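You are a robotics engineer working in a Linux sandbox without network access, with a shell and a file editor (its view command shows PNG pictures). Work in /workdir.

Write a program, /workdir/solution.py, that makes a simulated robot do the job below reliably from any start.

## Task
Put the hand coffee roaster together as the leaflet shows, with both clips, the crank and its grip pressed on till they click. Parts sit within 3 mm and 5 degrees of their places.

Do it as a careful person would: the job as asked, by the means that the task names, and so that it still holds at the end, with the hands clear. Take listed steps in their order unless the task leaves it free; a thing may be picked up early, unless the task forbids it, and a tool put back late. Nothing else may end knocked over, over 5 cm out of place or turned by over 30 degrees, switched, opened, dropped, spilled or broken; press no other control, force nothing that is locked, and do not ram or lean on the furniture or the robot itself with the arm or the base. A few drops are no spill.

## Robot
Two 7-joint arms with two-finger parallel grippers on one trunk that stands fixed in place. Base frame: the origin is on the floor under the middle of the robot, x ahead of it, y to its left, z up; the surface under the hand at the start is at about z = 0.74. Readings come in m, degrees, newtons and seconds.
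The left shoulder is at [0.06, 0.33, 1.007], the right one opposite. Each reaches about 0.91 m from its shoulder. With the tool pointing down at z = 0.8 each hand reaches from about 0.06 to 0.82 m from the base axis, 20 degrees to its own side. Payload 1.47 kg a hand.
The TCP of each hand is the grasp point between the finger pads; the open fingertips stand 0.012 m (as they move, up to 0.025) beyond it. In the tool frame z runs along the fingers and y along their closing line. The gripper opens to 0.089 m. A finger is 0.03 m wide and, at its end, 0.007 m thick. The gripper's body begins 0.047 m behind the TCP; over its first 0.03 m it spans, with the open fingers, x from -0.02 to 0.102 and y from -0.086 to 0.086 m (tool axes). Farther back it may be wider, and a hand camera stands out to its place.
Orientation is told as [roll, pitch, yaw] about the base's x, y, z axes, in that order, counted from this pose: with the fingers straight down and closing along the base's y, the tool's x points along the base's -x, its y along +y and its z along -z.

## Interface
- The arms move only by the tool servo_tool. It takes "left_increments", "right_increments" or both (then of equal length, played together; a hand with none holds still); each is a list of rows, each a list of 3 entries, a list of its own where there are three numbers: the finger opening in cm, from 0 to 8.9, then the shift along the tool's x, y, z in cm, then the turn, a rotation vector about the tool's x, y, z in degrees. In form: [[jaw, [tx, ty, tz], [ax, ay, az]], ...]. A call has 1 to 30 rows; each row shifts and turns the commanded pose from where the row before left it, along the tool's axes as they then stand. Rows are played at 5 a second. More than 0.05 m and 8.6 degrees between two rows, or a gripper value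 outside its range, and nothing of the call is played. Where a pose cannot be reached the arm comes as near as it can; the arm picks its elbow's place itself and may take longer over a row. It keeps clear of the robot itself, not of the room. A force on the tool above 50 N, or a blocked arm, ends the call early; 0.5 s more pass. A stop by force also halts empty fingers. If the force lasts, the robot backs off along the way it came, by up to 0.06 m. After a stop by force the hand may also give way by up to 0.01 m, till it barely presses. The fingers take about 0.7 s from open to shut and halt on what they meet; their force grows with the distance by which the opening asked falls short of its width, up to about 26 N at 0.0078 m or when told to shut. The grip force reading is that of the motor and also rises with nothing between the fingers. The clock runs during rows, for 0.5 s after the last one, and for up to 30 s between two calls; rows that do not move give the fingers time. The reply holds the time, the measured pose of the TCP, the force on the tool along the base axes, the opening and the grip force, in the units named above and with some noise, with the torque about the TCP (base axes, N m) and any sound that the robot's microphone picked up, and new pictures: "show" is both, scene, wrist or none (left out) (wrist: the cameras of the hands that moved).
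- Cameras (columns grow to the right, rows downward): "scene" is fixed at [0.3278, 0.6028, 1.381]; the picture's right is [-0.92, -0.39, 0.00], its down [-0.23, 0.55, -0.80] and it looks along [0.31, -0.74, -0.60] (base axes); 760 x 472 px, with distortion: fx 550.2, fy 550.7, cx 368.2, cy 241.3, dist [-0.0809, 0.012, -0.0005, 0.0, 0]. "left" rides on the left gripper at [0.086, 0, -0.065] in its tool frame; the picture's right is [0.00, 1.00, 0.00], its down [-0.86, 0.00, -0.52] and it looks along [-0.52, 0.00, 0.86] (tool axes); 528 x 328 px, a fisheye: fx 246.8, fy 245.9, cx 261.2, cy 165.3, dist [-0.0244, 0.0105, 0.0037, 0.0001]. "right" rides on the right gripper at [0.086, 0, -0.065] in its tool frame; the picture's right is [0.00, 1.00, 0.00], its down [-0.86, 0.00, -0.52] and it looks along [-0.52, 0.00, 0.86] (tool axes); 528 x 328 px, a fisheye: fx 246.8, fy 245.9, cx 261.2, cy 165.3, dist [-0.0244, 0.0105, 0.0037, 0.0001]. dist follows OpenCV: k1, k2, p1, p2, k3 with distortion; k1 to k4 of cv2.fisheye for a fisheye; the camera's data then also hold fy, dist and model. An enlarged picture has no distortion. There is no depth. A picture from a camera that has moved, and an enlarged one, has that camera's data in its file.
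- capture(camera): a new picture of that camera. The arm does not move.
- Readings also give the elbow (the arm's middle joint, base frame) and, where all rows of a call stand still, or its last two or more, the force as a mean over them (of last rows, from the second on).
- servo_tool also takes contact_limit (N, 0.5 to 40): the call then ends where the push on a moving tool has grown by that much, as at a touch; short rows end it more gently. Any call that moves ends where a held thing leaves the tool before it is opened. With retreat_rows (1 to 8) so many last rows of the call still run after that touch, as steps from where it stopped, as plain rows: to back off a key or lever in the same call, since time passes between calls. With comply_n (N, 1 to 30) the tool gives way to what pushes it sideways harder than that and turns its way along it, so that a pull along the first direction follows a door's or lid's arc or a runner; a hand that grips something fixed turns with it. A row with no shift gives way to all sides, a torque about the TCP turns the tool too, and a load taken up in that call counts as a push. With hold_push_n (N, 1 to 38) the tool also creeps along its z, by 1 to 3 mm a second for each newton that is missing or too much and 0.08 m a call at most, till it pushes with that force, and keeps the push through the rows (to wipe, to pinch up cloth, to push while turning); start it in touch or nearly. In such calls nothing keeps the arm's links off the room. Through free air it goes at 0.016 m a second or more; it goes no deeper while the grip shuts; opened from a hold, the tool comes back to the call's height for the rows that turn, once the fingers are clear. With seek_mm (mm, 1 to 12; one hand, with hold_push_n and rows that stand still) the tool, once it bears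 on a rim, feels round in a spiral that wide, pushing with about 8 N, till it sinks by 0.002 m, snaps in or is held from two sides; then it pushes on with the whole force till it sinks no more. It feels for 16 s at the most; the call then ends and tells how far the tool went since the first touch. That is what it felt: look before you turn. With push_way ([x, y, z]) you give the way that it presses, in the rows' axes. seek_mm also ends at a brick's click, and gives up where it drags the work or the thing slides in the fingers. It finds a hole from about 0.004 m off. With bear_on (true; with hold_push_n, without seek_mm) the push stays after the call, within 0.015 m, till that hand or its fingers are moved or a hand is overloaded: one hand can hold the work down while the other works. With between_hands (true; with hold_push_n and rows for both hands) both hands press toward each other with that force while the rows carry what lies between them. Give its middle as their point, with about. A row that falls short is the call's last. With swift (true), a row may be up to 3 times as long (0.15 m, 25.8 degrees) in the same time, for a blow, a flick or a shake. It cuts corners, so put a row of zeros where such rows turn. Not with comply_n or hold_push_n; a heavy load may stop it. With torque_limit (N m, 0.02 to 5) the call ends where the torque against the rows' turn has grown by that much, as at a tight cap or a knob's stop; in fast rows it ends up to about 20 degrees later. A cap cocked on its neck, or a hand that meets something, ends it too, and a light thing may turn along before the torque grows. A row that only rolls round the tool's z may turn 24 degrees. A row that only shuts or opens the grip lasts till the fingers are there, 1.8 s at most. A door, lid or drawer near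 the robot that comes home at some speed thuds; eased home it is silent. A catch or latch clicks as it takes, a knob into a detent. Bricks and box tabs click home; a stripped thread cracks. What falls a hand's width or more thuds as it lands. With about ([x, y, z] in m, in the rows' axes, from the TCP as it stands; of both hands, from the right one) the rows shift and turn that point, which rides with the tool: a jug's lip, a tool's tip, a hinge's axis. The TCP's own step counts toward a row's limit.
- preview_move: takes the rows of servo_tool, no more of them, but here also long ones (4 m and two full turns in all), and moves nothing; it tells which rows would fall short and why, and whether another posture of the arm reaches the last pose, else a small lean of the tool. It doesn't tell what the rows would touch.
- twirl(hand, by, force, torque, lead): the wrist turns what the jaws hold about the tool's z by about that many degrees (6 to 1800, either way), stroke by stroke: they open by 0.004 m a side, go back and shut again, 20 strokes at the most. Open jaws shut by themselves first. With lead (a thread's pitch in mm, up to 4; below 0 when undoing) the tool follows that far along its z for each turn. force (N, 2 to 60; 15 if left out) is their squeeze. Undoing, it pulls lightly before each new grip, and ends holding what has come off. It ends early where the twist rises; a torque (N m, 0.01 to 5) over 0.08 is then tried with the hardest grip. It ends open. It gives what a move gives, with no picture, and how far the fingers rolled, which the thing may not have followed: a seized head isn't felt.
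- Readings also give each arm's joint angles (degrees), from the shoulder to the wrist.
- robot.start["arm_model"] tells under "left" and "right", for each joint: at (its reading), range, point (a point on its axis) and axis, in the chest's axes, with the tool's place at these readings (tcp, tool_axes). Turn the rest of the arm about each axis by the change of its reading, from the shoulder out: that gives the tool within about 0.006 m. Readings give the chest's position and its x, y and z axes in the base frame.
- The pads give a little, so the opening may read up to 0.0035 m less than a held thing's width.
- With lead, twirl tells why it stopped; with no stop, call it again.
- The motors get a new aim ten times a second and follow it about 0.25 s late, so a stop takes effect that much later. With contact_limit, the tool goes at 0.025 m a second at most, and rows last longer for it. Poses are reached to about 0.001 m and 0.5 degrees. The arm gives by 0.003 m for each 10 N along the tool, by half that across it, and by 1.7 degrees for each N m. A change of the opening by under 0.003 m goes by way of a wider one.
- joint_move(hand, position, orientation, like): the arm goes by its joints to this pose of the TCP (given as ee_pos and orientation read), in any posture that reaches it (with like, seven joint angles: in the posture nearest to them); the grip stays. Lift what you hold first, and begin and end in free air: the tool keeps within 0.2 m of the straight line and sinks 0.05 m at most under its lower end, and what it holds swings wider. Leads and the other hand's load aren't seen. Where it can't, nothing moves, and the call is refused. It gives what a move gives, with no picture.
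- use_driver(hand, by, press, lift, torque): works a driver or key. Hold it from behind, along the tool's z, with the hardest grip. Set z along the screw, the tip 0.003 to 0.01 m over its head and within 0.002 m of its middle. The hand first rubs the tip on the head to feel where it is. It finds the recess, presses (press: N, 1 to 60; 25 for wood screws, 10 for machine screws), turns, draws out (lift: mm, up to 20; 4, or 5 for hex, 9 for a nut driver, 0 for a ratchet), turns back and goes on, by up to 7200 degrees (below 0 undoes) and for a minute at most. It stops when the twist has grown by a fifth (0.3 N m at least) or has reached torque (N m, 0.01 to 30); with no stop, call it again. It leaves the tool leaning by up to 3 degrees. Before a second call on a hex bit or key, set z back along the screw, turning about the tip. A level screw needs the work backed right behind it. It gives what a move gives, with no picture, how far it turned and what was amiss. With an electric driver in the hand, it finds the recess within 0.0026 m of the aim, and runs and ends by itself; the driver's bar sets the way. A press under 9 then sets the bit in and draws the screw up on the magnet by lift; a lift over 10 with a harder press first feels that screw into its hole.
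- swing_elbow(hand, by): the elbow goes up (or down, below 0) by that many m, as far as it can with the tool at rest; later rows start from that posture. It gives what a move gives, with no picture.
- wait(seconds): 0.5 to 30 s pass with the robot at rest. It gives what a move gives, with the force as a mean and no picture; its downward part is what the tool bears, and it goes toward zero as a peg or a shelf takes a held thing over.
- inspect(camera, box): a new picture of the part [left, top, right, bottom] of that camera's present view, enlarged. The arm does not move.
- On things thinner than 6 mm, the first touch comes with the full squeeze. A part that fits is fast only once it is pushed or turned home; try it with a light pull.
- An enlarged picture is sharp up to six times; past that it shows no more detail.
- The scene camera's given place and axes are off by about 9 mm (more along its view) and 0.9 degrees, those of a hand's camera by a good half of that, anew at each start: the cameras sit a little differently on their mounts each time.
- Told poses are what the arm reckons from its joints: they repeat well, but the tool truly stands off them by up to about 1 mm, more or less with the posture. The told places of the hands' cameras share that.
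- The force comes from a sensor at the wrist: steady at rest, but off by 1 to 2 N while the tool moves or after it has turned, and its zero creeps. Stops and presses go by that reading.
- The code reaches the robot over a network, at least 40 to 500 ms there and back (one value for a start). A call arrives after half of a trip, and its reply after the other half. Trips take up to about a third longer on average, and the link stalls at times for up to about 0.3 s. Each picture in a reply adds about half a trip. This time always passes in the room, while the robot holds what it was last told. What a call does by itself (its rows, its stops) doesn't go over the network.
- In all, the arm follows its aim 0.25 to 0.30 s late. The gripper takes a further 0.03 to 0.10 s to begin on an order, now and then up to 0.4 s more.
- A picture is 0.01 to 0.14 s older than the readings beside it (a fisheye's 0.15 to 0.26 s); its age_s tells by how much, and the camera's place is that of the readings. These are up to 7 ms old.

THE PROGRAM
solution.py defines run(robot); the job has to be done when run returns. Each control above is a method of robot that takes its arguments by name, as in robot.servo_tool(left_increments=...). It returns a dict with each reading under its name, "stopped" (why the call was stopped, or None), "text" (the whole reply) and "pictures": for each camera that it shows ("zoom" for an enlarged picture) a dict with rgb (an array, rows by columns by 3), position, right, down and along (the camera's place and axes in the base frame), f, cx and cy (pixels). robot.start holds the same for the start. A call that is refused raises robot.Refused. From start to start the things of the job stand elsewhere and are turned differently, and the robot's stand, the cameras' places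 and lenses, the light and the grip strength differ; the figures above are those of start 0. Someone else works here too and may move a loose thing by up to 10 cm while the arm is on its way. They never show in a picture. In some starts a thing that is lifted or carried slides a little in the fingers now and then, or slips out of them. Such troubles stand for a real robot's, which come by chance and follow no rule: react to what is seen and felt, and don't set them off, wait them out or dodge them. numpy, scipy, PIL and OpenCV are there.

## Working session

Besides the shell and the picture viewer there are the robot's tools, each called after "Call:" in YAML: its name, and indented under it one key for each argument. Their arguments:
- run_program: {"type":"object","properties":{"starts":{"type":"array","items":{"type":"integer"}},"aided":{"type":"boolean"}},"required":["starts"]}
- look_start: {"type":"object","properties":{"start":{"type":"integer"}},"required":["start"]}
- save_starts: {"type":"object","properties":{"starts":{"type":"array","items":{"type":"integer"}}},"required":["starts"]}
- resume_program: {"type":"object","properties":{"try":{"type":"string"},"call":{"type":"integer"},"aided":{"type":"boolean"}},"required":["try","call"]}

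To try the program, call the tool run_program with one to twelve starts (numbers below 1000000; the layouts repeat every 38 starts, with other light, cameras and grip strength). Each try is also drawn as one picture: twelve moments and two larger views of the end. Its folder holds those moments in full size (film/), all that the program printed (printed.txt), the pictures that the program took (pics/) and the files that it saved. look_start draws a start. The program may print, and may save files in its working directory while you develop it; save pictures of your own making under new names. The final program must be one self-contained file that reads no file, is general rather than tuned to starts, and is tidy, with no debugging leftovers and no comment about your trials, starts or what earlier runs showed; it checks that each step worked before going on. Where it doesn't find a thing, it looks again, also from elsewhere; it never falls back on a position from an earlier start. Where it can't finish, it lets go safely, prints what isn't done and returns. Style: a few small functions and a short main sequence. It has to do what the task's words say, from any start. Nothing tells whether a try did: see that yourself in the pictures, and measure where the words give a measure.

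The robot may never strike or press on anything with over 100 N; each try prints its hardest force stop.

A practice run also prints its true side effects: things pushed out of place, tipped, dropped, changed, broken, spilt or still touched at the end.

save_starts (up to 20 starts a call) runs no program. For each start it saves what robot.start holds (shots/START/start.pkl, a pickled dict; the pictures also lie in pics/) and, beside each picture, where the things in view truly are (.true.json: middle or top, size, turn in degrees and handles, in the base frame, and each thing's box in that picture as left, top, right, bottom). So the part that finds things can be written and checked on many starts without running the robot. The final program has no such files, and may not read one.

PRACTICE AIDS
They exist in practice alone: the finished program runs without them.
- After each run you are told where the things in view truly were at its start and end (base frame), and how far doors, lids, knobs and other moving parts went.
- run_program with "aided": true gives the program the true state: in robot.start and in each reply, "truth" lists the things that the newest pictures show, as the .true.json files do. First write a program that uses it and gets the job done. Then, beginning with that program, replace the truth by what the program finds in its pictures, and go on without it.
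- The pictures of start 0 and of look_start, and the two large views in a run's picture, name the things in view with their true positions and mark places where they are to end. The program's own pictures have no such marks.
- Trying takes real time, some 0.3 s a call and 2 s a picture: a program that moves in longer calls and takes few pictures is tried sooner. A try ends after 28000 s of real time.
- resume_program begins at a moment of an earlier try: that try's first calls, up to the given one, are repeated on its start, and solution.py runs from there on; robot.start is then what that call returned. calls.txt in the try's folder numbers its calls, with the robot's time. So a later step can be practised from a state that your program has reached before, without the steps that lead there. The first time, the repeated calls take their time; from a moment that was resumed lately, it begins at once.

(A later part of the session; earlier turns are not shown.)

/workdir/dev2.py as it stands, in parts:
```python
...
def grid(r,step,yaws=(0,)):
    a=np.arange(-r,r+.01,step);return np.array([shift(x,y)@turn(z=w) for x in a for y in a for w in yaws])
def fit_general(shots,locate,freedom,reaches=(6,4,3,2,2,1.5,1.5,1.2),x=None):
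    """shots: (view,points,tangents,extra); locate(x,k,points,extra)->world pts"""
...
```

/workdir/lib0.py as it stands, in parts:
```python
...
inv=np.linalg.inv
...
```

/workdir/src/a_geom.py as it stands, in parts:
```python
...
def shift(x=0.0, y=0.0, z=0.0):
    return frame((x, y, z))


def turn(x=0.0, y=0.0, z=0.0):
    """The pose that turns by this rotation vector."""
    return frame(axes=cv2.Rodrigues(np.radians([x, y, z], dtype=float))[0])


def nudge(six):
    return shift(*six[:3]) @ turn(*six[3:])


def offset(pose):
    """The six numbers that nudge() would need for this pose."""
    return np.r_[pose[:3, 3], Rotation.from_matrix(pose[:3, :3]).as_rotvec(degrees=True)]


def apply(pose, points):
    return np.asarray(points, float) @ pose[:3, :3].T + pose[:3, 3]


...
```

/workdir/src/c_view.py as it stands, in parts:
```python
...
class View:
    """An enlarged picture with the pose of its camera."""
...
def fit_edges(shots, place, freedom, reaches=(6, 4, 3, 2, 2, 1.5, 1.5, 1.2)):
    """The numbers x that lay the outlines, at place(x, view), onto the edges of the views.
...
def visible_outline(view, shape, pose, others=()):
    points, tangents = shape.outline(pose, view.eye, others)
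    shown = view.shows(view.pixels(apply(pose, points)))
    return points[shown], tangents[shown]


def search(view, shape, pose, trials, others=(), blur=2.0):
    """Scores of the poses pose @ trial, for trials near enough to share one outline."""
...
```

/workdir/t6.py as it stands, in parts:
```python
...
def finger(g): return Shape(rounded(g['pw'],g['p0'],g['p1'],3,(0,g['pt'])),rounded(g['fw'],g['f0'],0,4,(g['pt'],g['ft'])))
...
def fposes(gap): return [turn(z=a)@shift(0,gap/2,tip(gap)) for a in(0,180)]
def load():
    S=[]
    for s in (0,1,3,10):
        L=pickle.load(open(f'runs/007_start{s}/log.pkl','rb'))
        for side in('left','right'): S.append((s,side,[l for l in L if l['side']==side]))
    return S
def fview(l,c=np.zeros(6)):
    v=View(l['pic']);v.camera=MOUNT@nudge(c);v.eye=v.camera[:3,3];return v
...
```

View /workdir/v/a.png

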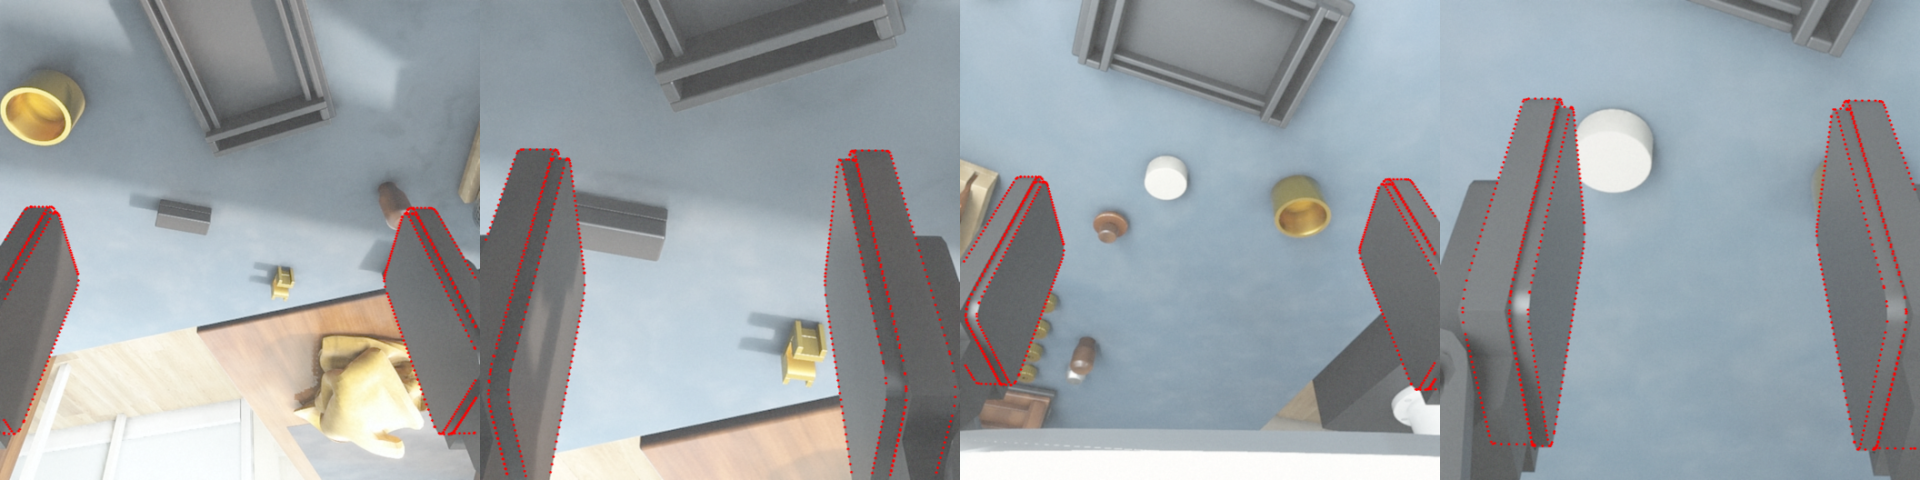

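```bash
cd /workdir; cat > t7.py <<'E'
from t6 import *
import json
S=load();g,C=pickle.load(open('fing.pkl','rb'));g.update(dz=0,dx=0,dy=0)
truth={0:(610,-96,91),1:(529,-45,0),3:(498,5,-177),10:(561,-66,-96)}
BP=[]
for j,(s,side,L) in enumerate(S):
    P0=shift(truth[s][0],truth[s][1],740)@turn(z=truth[s][2]);row=[]
    for l in L:
        if l['name']=='base':
            v=View(l['pic'],nudge(C[j]));gg=grid(6,.5,(-1,0,1));sc=search(v,BASE,P0,gg,blur=1.5);P=P0@gg[sc.argmax()]
            x,q=fit_edges([(v,*visible_outline(v,BASE,P))],lambda x,v:P@nudge(x),[3,3,3,.3,.3,1],(3,2,1.5,1.2,1.2));row.append(P@nudge(x))
            print(s,side,offset(inv(P0)@row[-1]),round(q,2))
    BP.append(shift(*np.mean([r[:3,3] for r in row],0))@turn(z=truth[s][2]+np.mean([offset(inv(P0)@r)[5] for r in row])))
    BP[-1][2,3]=740
names=['pw','p0','p1','pt','fw','f0','ft','dx','dz','dy']
for it in range(4):
    F=finger(g);shots=[];own=[]
    for j,(s,side,L) in enumerate(S):
        n=0
        for l in L:
            if l['name']=='fingers':
                v=fview(l,C[j])
                for P in fposes(l['gap']*1000):
                    P=shift(g['dx'],0,g['dz'])@P@shift(y=g['dy'])
                    p,t=visible_outline(v,F,P);shots.append((v,p[::2],t[::2],P));own.append((j,-1))
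            if l['name']=='base':
                v=View(l['pic'],nudge(C[j]));p,t=visible_outline(v,BASE,BP[j]);shots.append((v,p[::2],t[::2],BP[j]));own.append((j,n));n+=1
    def locate(x,k,p,P):
        v=shots[k][0];j,n=own[k];y=x[10+13*j:23+13*j];M=v.camera@inv(v.camera@nudge(y[:6]))
        if n>=0: return apply(M@P@shift(*y[6:9])@turn(z=y[9]+y[10+n]),p)
        d=dict(zip(names,x));q=p.copy()
        pad=(p[:,1]<g['pt']-.01)|((p[:,1]<g['pt']+.01)&(np.abs(p[:,0])<g['pw']+.01)&(p[:,2]<g['p1']+.01)&(p[:,2]>g['p0']-.01))
        q[:,0]+=np.sign(p[:,0])*np.where(pad,d['pw'],d['fw'])
        q[:,1]+=np.interp(p[:,1],[0,g['pt'],g['ft']],[0,d['pt'],d['ft']])+d['dy']
        q[:,2]+=np.where(p[:,2]<-18,np.where(pad,d['p0'],d['f0']),np.where(pad,d['p1'],0))
        return apply(M@shift(d['dx'],0,d['dz'])@P,q)
    x,q,sd=fit_general(shots,locate,[.5]*7+[0,2,.3]+[3,3,3,.5,.5,.5,2,2,.5,1,.15,.15,.15]*8,(4,3,2,1.5) if it<2 else (2,1.5,1.2))
    for i,n in enumerate(names): g[n]+=x[i]
    Y=x[10:].reshape(8,13)
    C=[offset(nudge(C[j])@nudge(Y[j,:6])) for j in range(8)];BP=[BP[j]@shift(*Y[j,6:9])@turn(z=Y[j,9]) for j in range(8)]
    print({a:round(float(b),2) for a,b in g.items()},q.mean(),sd[10:16])
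for j,(s,side,L) in enumerate(S): print(s,side,C[j],offset(inv(shift(truth[s][0],truth[s][1],740))@BP[j]@turn(z=-truth[s][2]))[[0,1,2,5]],Y[j,10:],np.array([a for a,o in zip(q,own) if o[0]==j]))
pickle.dump((g,C),open('fing2.pkl','wb'))
E
export OMP_NUM_THREADS=1 OPENBLAS_NUM_THREADS=1; time python3 t7.py
```

```text
0 left [ 0.74  1.22  1.48  0.12 -0.01 -0.29] 0.67
0 left [-0.71 -0.29  1.02  0.16 -0.03 -0.39] 0.66
0 left [ 0.79 -0.85  1.92  0.07  0.06 -0.47] 0.65
0 right [ 0.77  0.55  0.84  0.06 -0.11 -0.13] 0.68
0 right [ 0.38 -0.57  0.72  0.19 -0.04 -0.12] 0.7
0 right [-0.95 -0.59  1.93  0.02  0.22 -0.22] 0.66
1 left [ 1.08 -0.27  2.09  0.05 -0.12 -0.  ] 0.72
1 left [ 0.45 -0.64  2.26  0.12 -0.02  0.28] 0.73
1 left [ 0.43  1.87  1.86 -0.05 -0.01 -0.24] 0.5
1 right [0.23 1.2  1.87 0.02 0.01 0.03] 0.71
1 right [ 0.02  0.87  0.86 -0.05 -0.07  0.01] 0.7
1 right [ 1.38  1.14  0.99  0.31 -0.07  0.35] 0.7
3 left [-0.51  0.59  3.66  0.11 -0.02  0.32] 0.73
3 left [ 0.33  0.1   2.17 -0.12 -0.01  0.22] 0.75
3 left [ 0.27  1.11  2.07  0.22 -0.04  0.39] 0.69
3 right [-1.39 -0.36  1.68 -0.04 -0.03  0.37] 0.69
3 right [-0.01  0.24  0.83  0.17 -0.16  0.32] 0.67
3 right [ 0.63 -2.49  0.21 -0.14 -0.13  0.44] 0.73
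10 left [-0.79  0.91  2.09  0.03 -0.01 -0.13] 0.69
10 left [-1.16 -0.27  1.79 -0.05  0.07 -0.27] 0.74
10 left [ 0.47  0.06  1.85 -0.08 -0.09 -0.08] 0.67
10 right [-1.08  1.31  1.18  0.08  0.03 -0.1 ] 0.64
10 right [ 0.73  0.53  1.24 -0.1  -0.03 -0.09] 0.66
10 right [-0.96 -0.58  0.84 -0.07 -0.17 -0.15] 0.69
{'pw': 14.68, 'p0': -39.45, 'p1': -2.16, 'pt': 2.1, 'fw': 15.04, 'f0': -39.49, 'ft': 7.29, 'dz': 1.42, 'dx': 0.0, 'dy': 0.0} 0.6940472067475966 [0.24 0.26 0.21 0.07 0.08 0.13]
{'pw': 14.68, 'p0': -39.48, 'p1': -2.18, 'pt': 2.1, 'fw': 15.04, 'f0': -39.53, 'ft': 7.29, 'dz': 1.51, 'dx': 0.0, 'dy': 0.01} 0.7027664678174117 [0.24 0.26 0.21 0.07 0.08 0.13]
{'pw': 14.65, 'p0': -39.45, 'p1': -2.14, 'pt': 2.09, 'fw': 15.12, 'f0': -39.51, 'ft': 7.26, 'dz': 1.54, 'dx': 0.0, 'dy': 0.03} 0.6608261443932839 [0.2  0.22 0.19 0.06 0.07 0.11]
{'pw': 14.65, 'p0': -39.36, 'p1': -2.04, 'pt': 2.08, 'fw': 15.2, 'f0': -39.42, 'ft': 7.23, 'dz': 1.45, 'dx': 0.0, 'dy': 0.03} 0.6596326148593379 [0.2  0.22 0.19 0.06 0.07 0.11]
0 left [ 2.23 -3.6   3.53  0.12  0.06 -0.31] [ 0.    0.28  0.27 -0.38] [ 0.03  0.   -0.03] [0.67 0.64 0.61 0.57 0.61 0.62 0.64]
0 right [ 0.34  2.64 -0.73 -0.33  0.28 -0.05] [ 0.15  0.15 -0.39 -0.19] [ 0.03 -0.   -0.03] [0.66 0.68 0.62 0.59 0.6  0.62 0.64]
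1 left [ 5.36  1.55 -3.26  0.03  0.57  0.27] [ 0.64 -0.75  0.93 -0.02] [-0.01  0.11 -0.09] [0.73 0.71 0.65 0.56 0.74 0.63 0.71]
1 right [-2.48  3.18 -0.35  0.04 -0.43 -0.24] [ 0.66  0.94 -0.57  0.21] [ 0.   -0.05  0.05] [0.59 0.65 0.64 0.59 0.64 0.52 0.6 ]
3 left [-9.43 -0.29  1.08  0.16  0.52 -0.23] [ 0.05 -0.54  0.94  0.27] [-0.   -0.02  0.03] [0.67 0.75 0.69 0.75 0.71 0.83 0.77]
3 right [ 1.18 -0.4   0.22  0.48 -0.06 -0.4 ] [ 0.18  0.76 -0.55  0.42] [ 0.02  0.   -0.02] [0.66 0.61 0.68 0.74 0.59 0.72 0.69]
10 left [-1.65  3.28 -1.07  0.18  0.21 -0.5 ] [ 0.34  0.46  0.33 -0.18] [ 0.01 -0.03  0.02] [0.69 0.74 0.67 0.68 0.74 0.73 0.71]
10 right [-0.28 -0.95  6.5   0.12 -0.02 -0.62] [ 0.47  0.34 -0.54 -0.15] [ 0.01  0.02 -0.04] [0.63 0.67 0.68 0.6  0.46 0.71 0.67]
real	0m26.675s
user	0m24.006s
sys	0m1.559s
```

```bash
cd /workdir && ls && cat src/a_geom.py src/b_parts.py src/c_view.py
```

```text
base1.pkl
cal1.pkl
dev.py
dev2.py
fing.pkl
fing2.pkl
lib0.py
mont.py
pics
prog.py
runs
shots
solution.py
src
start0
t1.py
t2.py
t3.py
t4.py
t5.py
t6.py
t7.py
v
"""Assembles the hand coffee roaster of the leaflet, guided by the two hand cameras.

Lengths are in millimetres and angles in degrees; poses are 4 x 4 matrices in the base frame.
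"""
from dataclasses import dataclass, field
from functools import lru_cache
from itertools import product

import cv2
import numpy as np
from numpy.linalg import inv, norm
from scipy.spatial import ConvexHull
from scipy.spatial.transform import Rotation

TABLE = 740.0


class Trouble(Exception):
    """A step that did not work out."""


# ---------------------------------------------------------------- poses

def frame(origin=(0, 0, 0), axes=np.eye(3)):
    pose = np.eye(4)
    pose[:3, :3], pose[:3, 3] = axes, origin
    return pose


def shift(x=0.0, y=0.0, z=0.0):
    return frame((x, y, z))


def turn(x=0.0, y=0.0, z=0.0):
    """The pose that turns by this rotation vector."""
    return frame(axes=cv2.Rodrigues(np.radians([x, y, z], dtype=float))[0])


def nudge(six):
    return shift(*six[:3]) @ turn(*six[3:])


def offset(pose):
    """The six numbers that nudge() would need for this pose."""
    return np.r_[pose[:3, 3], Rotation.from_matrix(pose[:3, :3]).as_rotvec(degrees=True)]


def apply(pose, points):
    return np.asarray(points, float) @ pose[:3, :3].T + pose[:3, 3]


def heading(pose):
    return np.degrees(np.arctan2(pose[1, 0], pose[0, 0]))


DOWN = turn(y=180)


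# ---------------------------------------------------------------- solid models

def hull_planes(hull):
    return hull.equations[np.unique(hull.equations.round(4), axis=0, return_index=True)[1]]


def hull_edges(hull):
    """Rows of: start, end, and the normals of the two faces that meet there."""
    normals = hull.equations[:, :3]
    return np.array([[*hull.points[np.delete(hull.simplices[a], k)], normals[a], normals[b]]
                     for a, around in enumerate(hull.neighbors) for k, b in enumerate(around)
                     if a < b and normals[a] @ normals[b] < 0.9999])


def span_inside(planes, starts, ways, margin):
    """Where the rays enter and leave a convex body that is grown by the margin."""
    room = margin - planes[:, 3] - starts @ planes[:, :3].T
    slope = ways @ planes[:, :3].T + 1e-12
    reach = room / slope
    return np.where(slope < 0, reach, 0).max(1), np.where(slope > 0, reach, np.inf).min(1)


class Solid:
    """The convex hull of some corners, less that of a hollow."""

    def __init__(self, corners, hollow=None):
        self.corners, self.hollow_corners = np.array(corners, float), hollow
        hulls = [ConvexHull(c) for c in (corners, hollow) if c is not None]
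        self.planes, *self.hollows = [hull_planes(h) for h in hulls]
        self.edges = np.concatenate([hull_edges(h) for h in hulls])

    def moved(self, pose):
        hollow = self.hollow_corners
        return Solid(apply(pose, self.corners), None if hollow is None else apply(pose, hollow))

    def hides(self, points, ways):
        enter, leave = span_inside(self.planes, points, ways, -0.15)
        hit = enter < leave
        for planes in self.hollows:
            first, last = span_inside(planes, points, ways, 0.15)
            hit &= (first > enter) | (last < leave)
        return hit

    def distance(self, points):
        return (points @ self.planes[:, :3].T + self.planes[:, 3]).max(1)


def box(xs, ys, zs):
    """A pair gives the two sides; a single number gives a width about zero."""
    return Solid(list(product(*[(-s / 2, s / 2) if np.isscalar(s) else s for s in (xs, ys, zs)])))


def circles(*profile):
    angles = np.linspace(0, 2 * np.pi, 40, endpoint=False)
    return [(d / 2 * np.cos(a), d / 2 * np.sin(a), z) for d, z in profile for a in angles]


def disc(diameter, low, high, bore=None, floor=None):
    hollow = circles((bore, floor or low), (bore, high)) if bore else None
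    return Solid(circles((diameter, low), (diameter, high)), hollow)


def lathed(*profile):
    """A convex round body, from (diameter, height) pairs."""
    return Solid(circles(*profile))


def plate(outline, thickness):
    return Solid([(x, y, z) for x, z in outline for y in (-thickness / 2, thickness / 2)])


def mirrored(*solids, x=False, y=False):
    signs = product((1, -1) if x else (1,), (1, -1) if y else (1,))
    return [s.moved(np.diag([a, b, 1.0, 1.0])) for a, b in signs for s in solids]


class Shape:
    """A union of solids, with points spread along its edges."""

    def __init__(self, *solids):
        self.solids = solids
        self.corners = np.concatenate([s.corners for s in solids])
        self.low, self.high = self.corners.min(0), self.corners.max(0)
        self.middle, self.radius = (self.low + self.high) / 2, norm(self.high - self.low) / 2
        edges = np.concatenate([s.edges for s in solids])
        lengths = norm(edges[:, 1] - edges[:, 0], axis=1)
        ends = np.cumsum(lengths)
        marks = np.arange(0.2, ends[-1], self.radius / 25)
        k = np.searchsorted(ends, marks)
        self.tangents = (edges[k, 1] - edges[k, 0]) / lengths[k, None]
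        self.points = edges[k, 1] - self.tangents * (ends[k] - marks)[:, None]
        self.normals = edges[k, 2:]
        self.sharp = (edges[k, 2] * edges[k, 3]).sum(1) < 0.85

    def hides(self, points, eye):
        return np.any([s.hides(points, eye - points) for s in self.solids], axis=0)

    def distance(self, points):
        return np.min([s.distance(points) for s in self.solids], axis=0)

    def outline(self, pose, eye, others=()):
        """Points and tangents of the edges that the eye sees past the other (shape, pose) pairs."""
        local = apply(inv(pose), eye)
        facing = np.einsum('nij,nj->ni', self.normals, local - self.points) > 0
        k = np.flatnonzero(self.sharp | (facing[:, 0] != facing[:, 1]))
        for shape, place in ((self, pose), *others):
            k = k[~shape.hides(apply(inv(place) @ pose, self.points[k]), apply(inv(place), eye))]
        return self.points[k], self.tangents[k]


# ---------------------------------------------------------------- the kit

ALONG_X = turn(y=90)
BASE = Shape(box(159, 93, (0.5, 10)),
             *mirrored(box((52.7, 57.3), 82.2, (10, 28)), box((66.5, 70.9), 82.2, (10, 28)), x=True),
             *mirrored(box((57.3, 66.5), (36.6, 41.1), (10, 28)), x=True, y=True),
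             *mirrored(box(105.4, (30.1, 33.4), (10, 21.6)), box(105.4, (37.4, 41.1), (10, 21.6)), y=True))
PAN = Shape(Solid(box(103, 58, (0, 22)).corners, box(99, 54, (3, 22)).corners), disc(50, 3, 9, bore=46.6))
CUP = Shape(disc(44, 0, 28, bore=38, floor=3))
WICK = Shape(lathed((30, 0), (32.8, 1.5), (32.8, 17)))
RING = Shape(disc(34.5, 0, 6, bore=25), disc(43.8, 6, 14, bore=25))
LID = Shape(disc(22, 0, 6), disc(29.8, 6, 9), disc(12, 9, 12), disc(15.9, 12, 21.5))
STAND = Shape(plate([(-36, 0), (36, 0), (36, 40), (21.8, 88.5), (-21.8, 88.5), (-36, 40)], 8),
              *mirrored(box((10.4, 21.8), 8, (88.5, 112)), x=True))
SHIELD = Shape(box(104, 3, (0, 52)))
BEARING = Shape(box(20, 15, (0, 4.5)),
                *mirrored(plate([(4.5, 4.5), (10, 4.5), (10, 15.5), (6, 15.5), (4.5, 12.5)], 15), x=True),
                *mirrored(box((10, 15), (4.8, 7.5), (0, 15.5)), x=True, y=True))
DRUM = Shape(*[s.moved(ALONG_X) for s in (disc(56, -48, 48), disc(16, -53, 53), disc(7.8, -73, 72.5),
                                          disc(13, 72.5, 78.7), lathed((6.8, 78.7), (6.8, 90), (4.2, 92)))])
CLIP = Shape(box(43.8, 15.7, (8.5, 18)), *mirrored(box(44, (4.5, 7.9), (0, 8.5)), y=True))
CRANK = Shape(disc(20, 0, 14, bore=7.6), box((9, 45.8), 13.1, (0, 6)),
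              lathed((7, 6), (7, 24), (5, 26)).moved(shift(38)))
GRIP = Shape(lathed((16, 0), (16.2, 3)), lathed((16.2, 3), (22.2, 11), (22.2, 33), (15, 37)))


# ---------------------------------------------------------------- pictures

def sample(image, pixels):
    grid = pixels.astype(np.float32).reshape(-1, 2)
    rows = np.pad(grid, ((0, -len(grid) % 512), (0, 0))).reshape(-1, 512, 2)
    values = cv2.remap(image, rows, None, cv2.INTER_LINEAR)
    return values.reshape(-1, image.shape[2])[:len(grid)].reshape(*pixels.shape[:-1], -1)


def told_camera(picture):
    axes = np.array([picture['right'], picture['down'], picture['along']]).T
    return frame(1000 * np.array(picture['position']), Rotation.from_matrix(axes).as_matrix())


class View:
    """An enlarged picture with the pose of its camera."""

    def __init__(self, picture, correction=np.eye(4)):
        self.rgb, self.f = picture['rgb'], picture['f']
        self.centre = np.array([picture['cx'], picture['cy']])
        self.camera = told_camera(picture) @ correction
        self.eye = self.camera[:3, 3]
        self.tone = np.log(self.rgb.astype(np.float32) + 25)
        self.blurred = {}

    def pixels(self, points):
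        seen = (points - self.eye) @ self.camera[:3, :3]
        return self.f * seen[..., :2] / seen[..., 2:] + self.centre

    def shows(self, pixels, border=4):
        return ((pixels > border) & (pixels < np.array(self.rgb.shape[1::-1]) - 1 - border)).all(-1)

    def scale(self, point):
        """Pixels to a millimetre at this point."""
        return self.f / ((point - self.eye) @ self.camera[:3, 2])

    def trace(self, points, tangents):
        """Pixels of edge points and the edges' normals in the picture."""
        pixels = self.pixels(points)
        along = self.pixels(points + 0.1 * tangents) - pixels
        return pixels, along[..., ::-1] * (1, -1) / (norm(along, axis=-1, keepdims=True) + 1e-9)

    def contrast(self, pixels, normals, blur):
        """How strongly the colour changes across an edge here, and not along it."""
        if blur not in self.blurred:
            smooth = cv2.GaussianBlur(self.tone, (0, 0), blur)
            slopes = [cv2.Sobel(smooth, -1, *order) * blur / 8 for order in ((1, 0), (0, 1))]
            self.blurred[blur] = np.dstack([(slopes[a] * slopes[b]).mean(2) for a, b in ((0, 0), (0, 1), (1, 1))])
        xx, xy, yy = np.moveaxis(sample(self.blurred[blur], pixels), -1, 0)
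        nx, ny = normals[..., 0], normals[..., 1]
        across = np.maximum(xx * nx * nx + 2 * xy * nx * ny + yy * ny * ny, 0)
        return np.maximum(np.sqrt(across) - np.sqrt(np.maximum(xx + yy - across, 0)), 0)


def saturate(contrast):
    return contrast ** 2 / (contrast ** 2 + 0.02 ** 2)


def nearest_edges(view, pixels, normals, reach):
    """For each point: the step along its normal to the likeliest edge, and that edge's weight."""
    steps = np.linspace(-2.5, 2.5, 2 * int(5 * reach) + 1) * reach
    profile = view.contrast(pixels[:, None] + normals[:, None] * steps[:, None], normals[:, None], 1.0)
    before, here, after = profile[:, :-2], profile[:, 1:-1], profile[:, 2:]
    merit = saturate(here) * (here >= before) * (here > after) * np.exp(-0.5 * (steps[1:-1] / reach) ** 2)
    k = np.arange(len(pixels)), merit.argmax(1)
    fine = 0.5 * (after[k] - before[k]) / np.maximum(2 * here[k] - before[k] - after[k], 1e-6)
    return steps[k[1] + 1] + fine.clip(-0.5, 0.5) * (steps[1] - steps[0]), merit[k]


def fit_edges(shots, place, freedom, reaches=(6, 4, 3, 2, 2, 1.5, 1.5, 1.2)):
    """The numbers x that lay the outlines, at place(x, view), onto the edges of the views.

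    shots holds (view, points, tangents); freedom tells how far each number is likely to stray
    from zero. Also gives the share of the outlines that the pictures bear out.
    """
    freedom = np.array(freedom, float)
    x, steps = np.zeros(len(freedom)), np.diag(freedom) * 1e-3
    for reach in reaches:
        matrix, pull, merits = np.eye(len(x)), -x / np.maximum(freedom, 1e-9), []
        for view, points, tangents in shots:
            pose = place(x, view)
            pixels, normals = view.trace(apply(pose, points), tangents @ pose[:3, :3].T)
            miss, merit = nearest_edges(view, pixels, normals, reach)
            slopes = np.array([((view.pixels(apply(place(x + s, view), points)) - pixels) * normals).sum(1)
                               for s in steps]) * 1e3
            weighted = slopes * merit / (3 * reach) ** 2
            matrix, pull = matrix + weighted @ slopes.T, pull + weighted @ miss
            merits.append(merit)
        x += np.linalg.solve(matrix, pull) * freedom
    return x, np.concatenate(merits).mean()


def visible_outline(view, shape, pose, others=()):
    points, tangents = shape.outline(pose, view.eye, others)
    shown = view.shows(view.pixels(apply(pose, points)))
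    return points[shown], tangents[shown]


def search(view, shape, pose, trials, others=(), blur=2.0):
    """Scores of the poses pose @ trial, for trials near enough to share one outline."""
    points, tangents = visible_outline(view, shape, pose, others)
    if len(points) < 20:
        return np.zeros(len(trials))
    k = np.linspace(0, len(points) - 1, min(len(points), 250)).astype(int)
    poses = pose @ trials
    axes = poses[:, :3, :3].transpose(0, 2, 1)
    pixels, normals = view.trace(points[k] @ axes + poses[:, None, :3, 3], tangents[k] @ axes)
    return saturate(view.contrast(pixels, normals, blur) / 2).mean(1)
```

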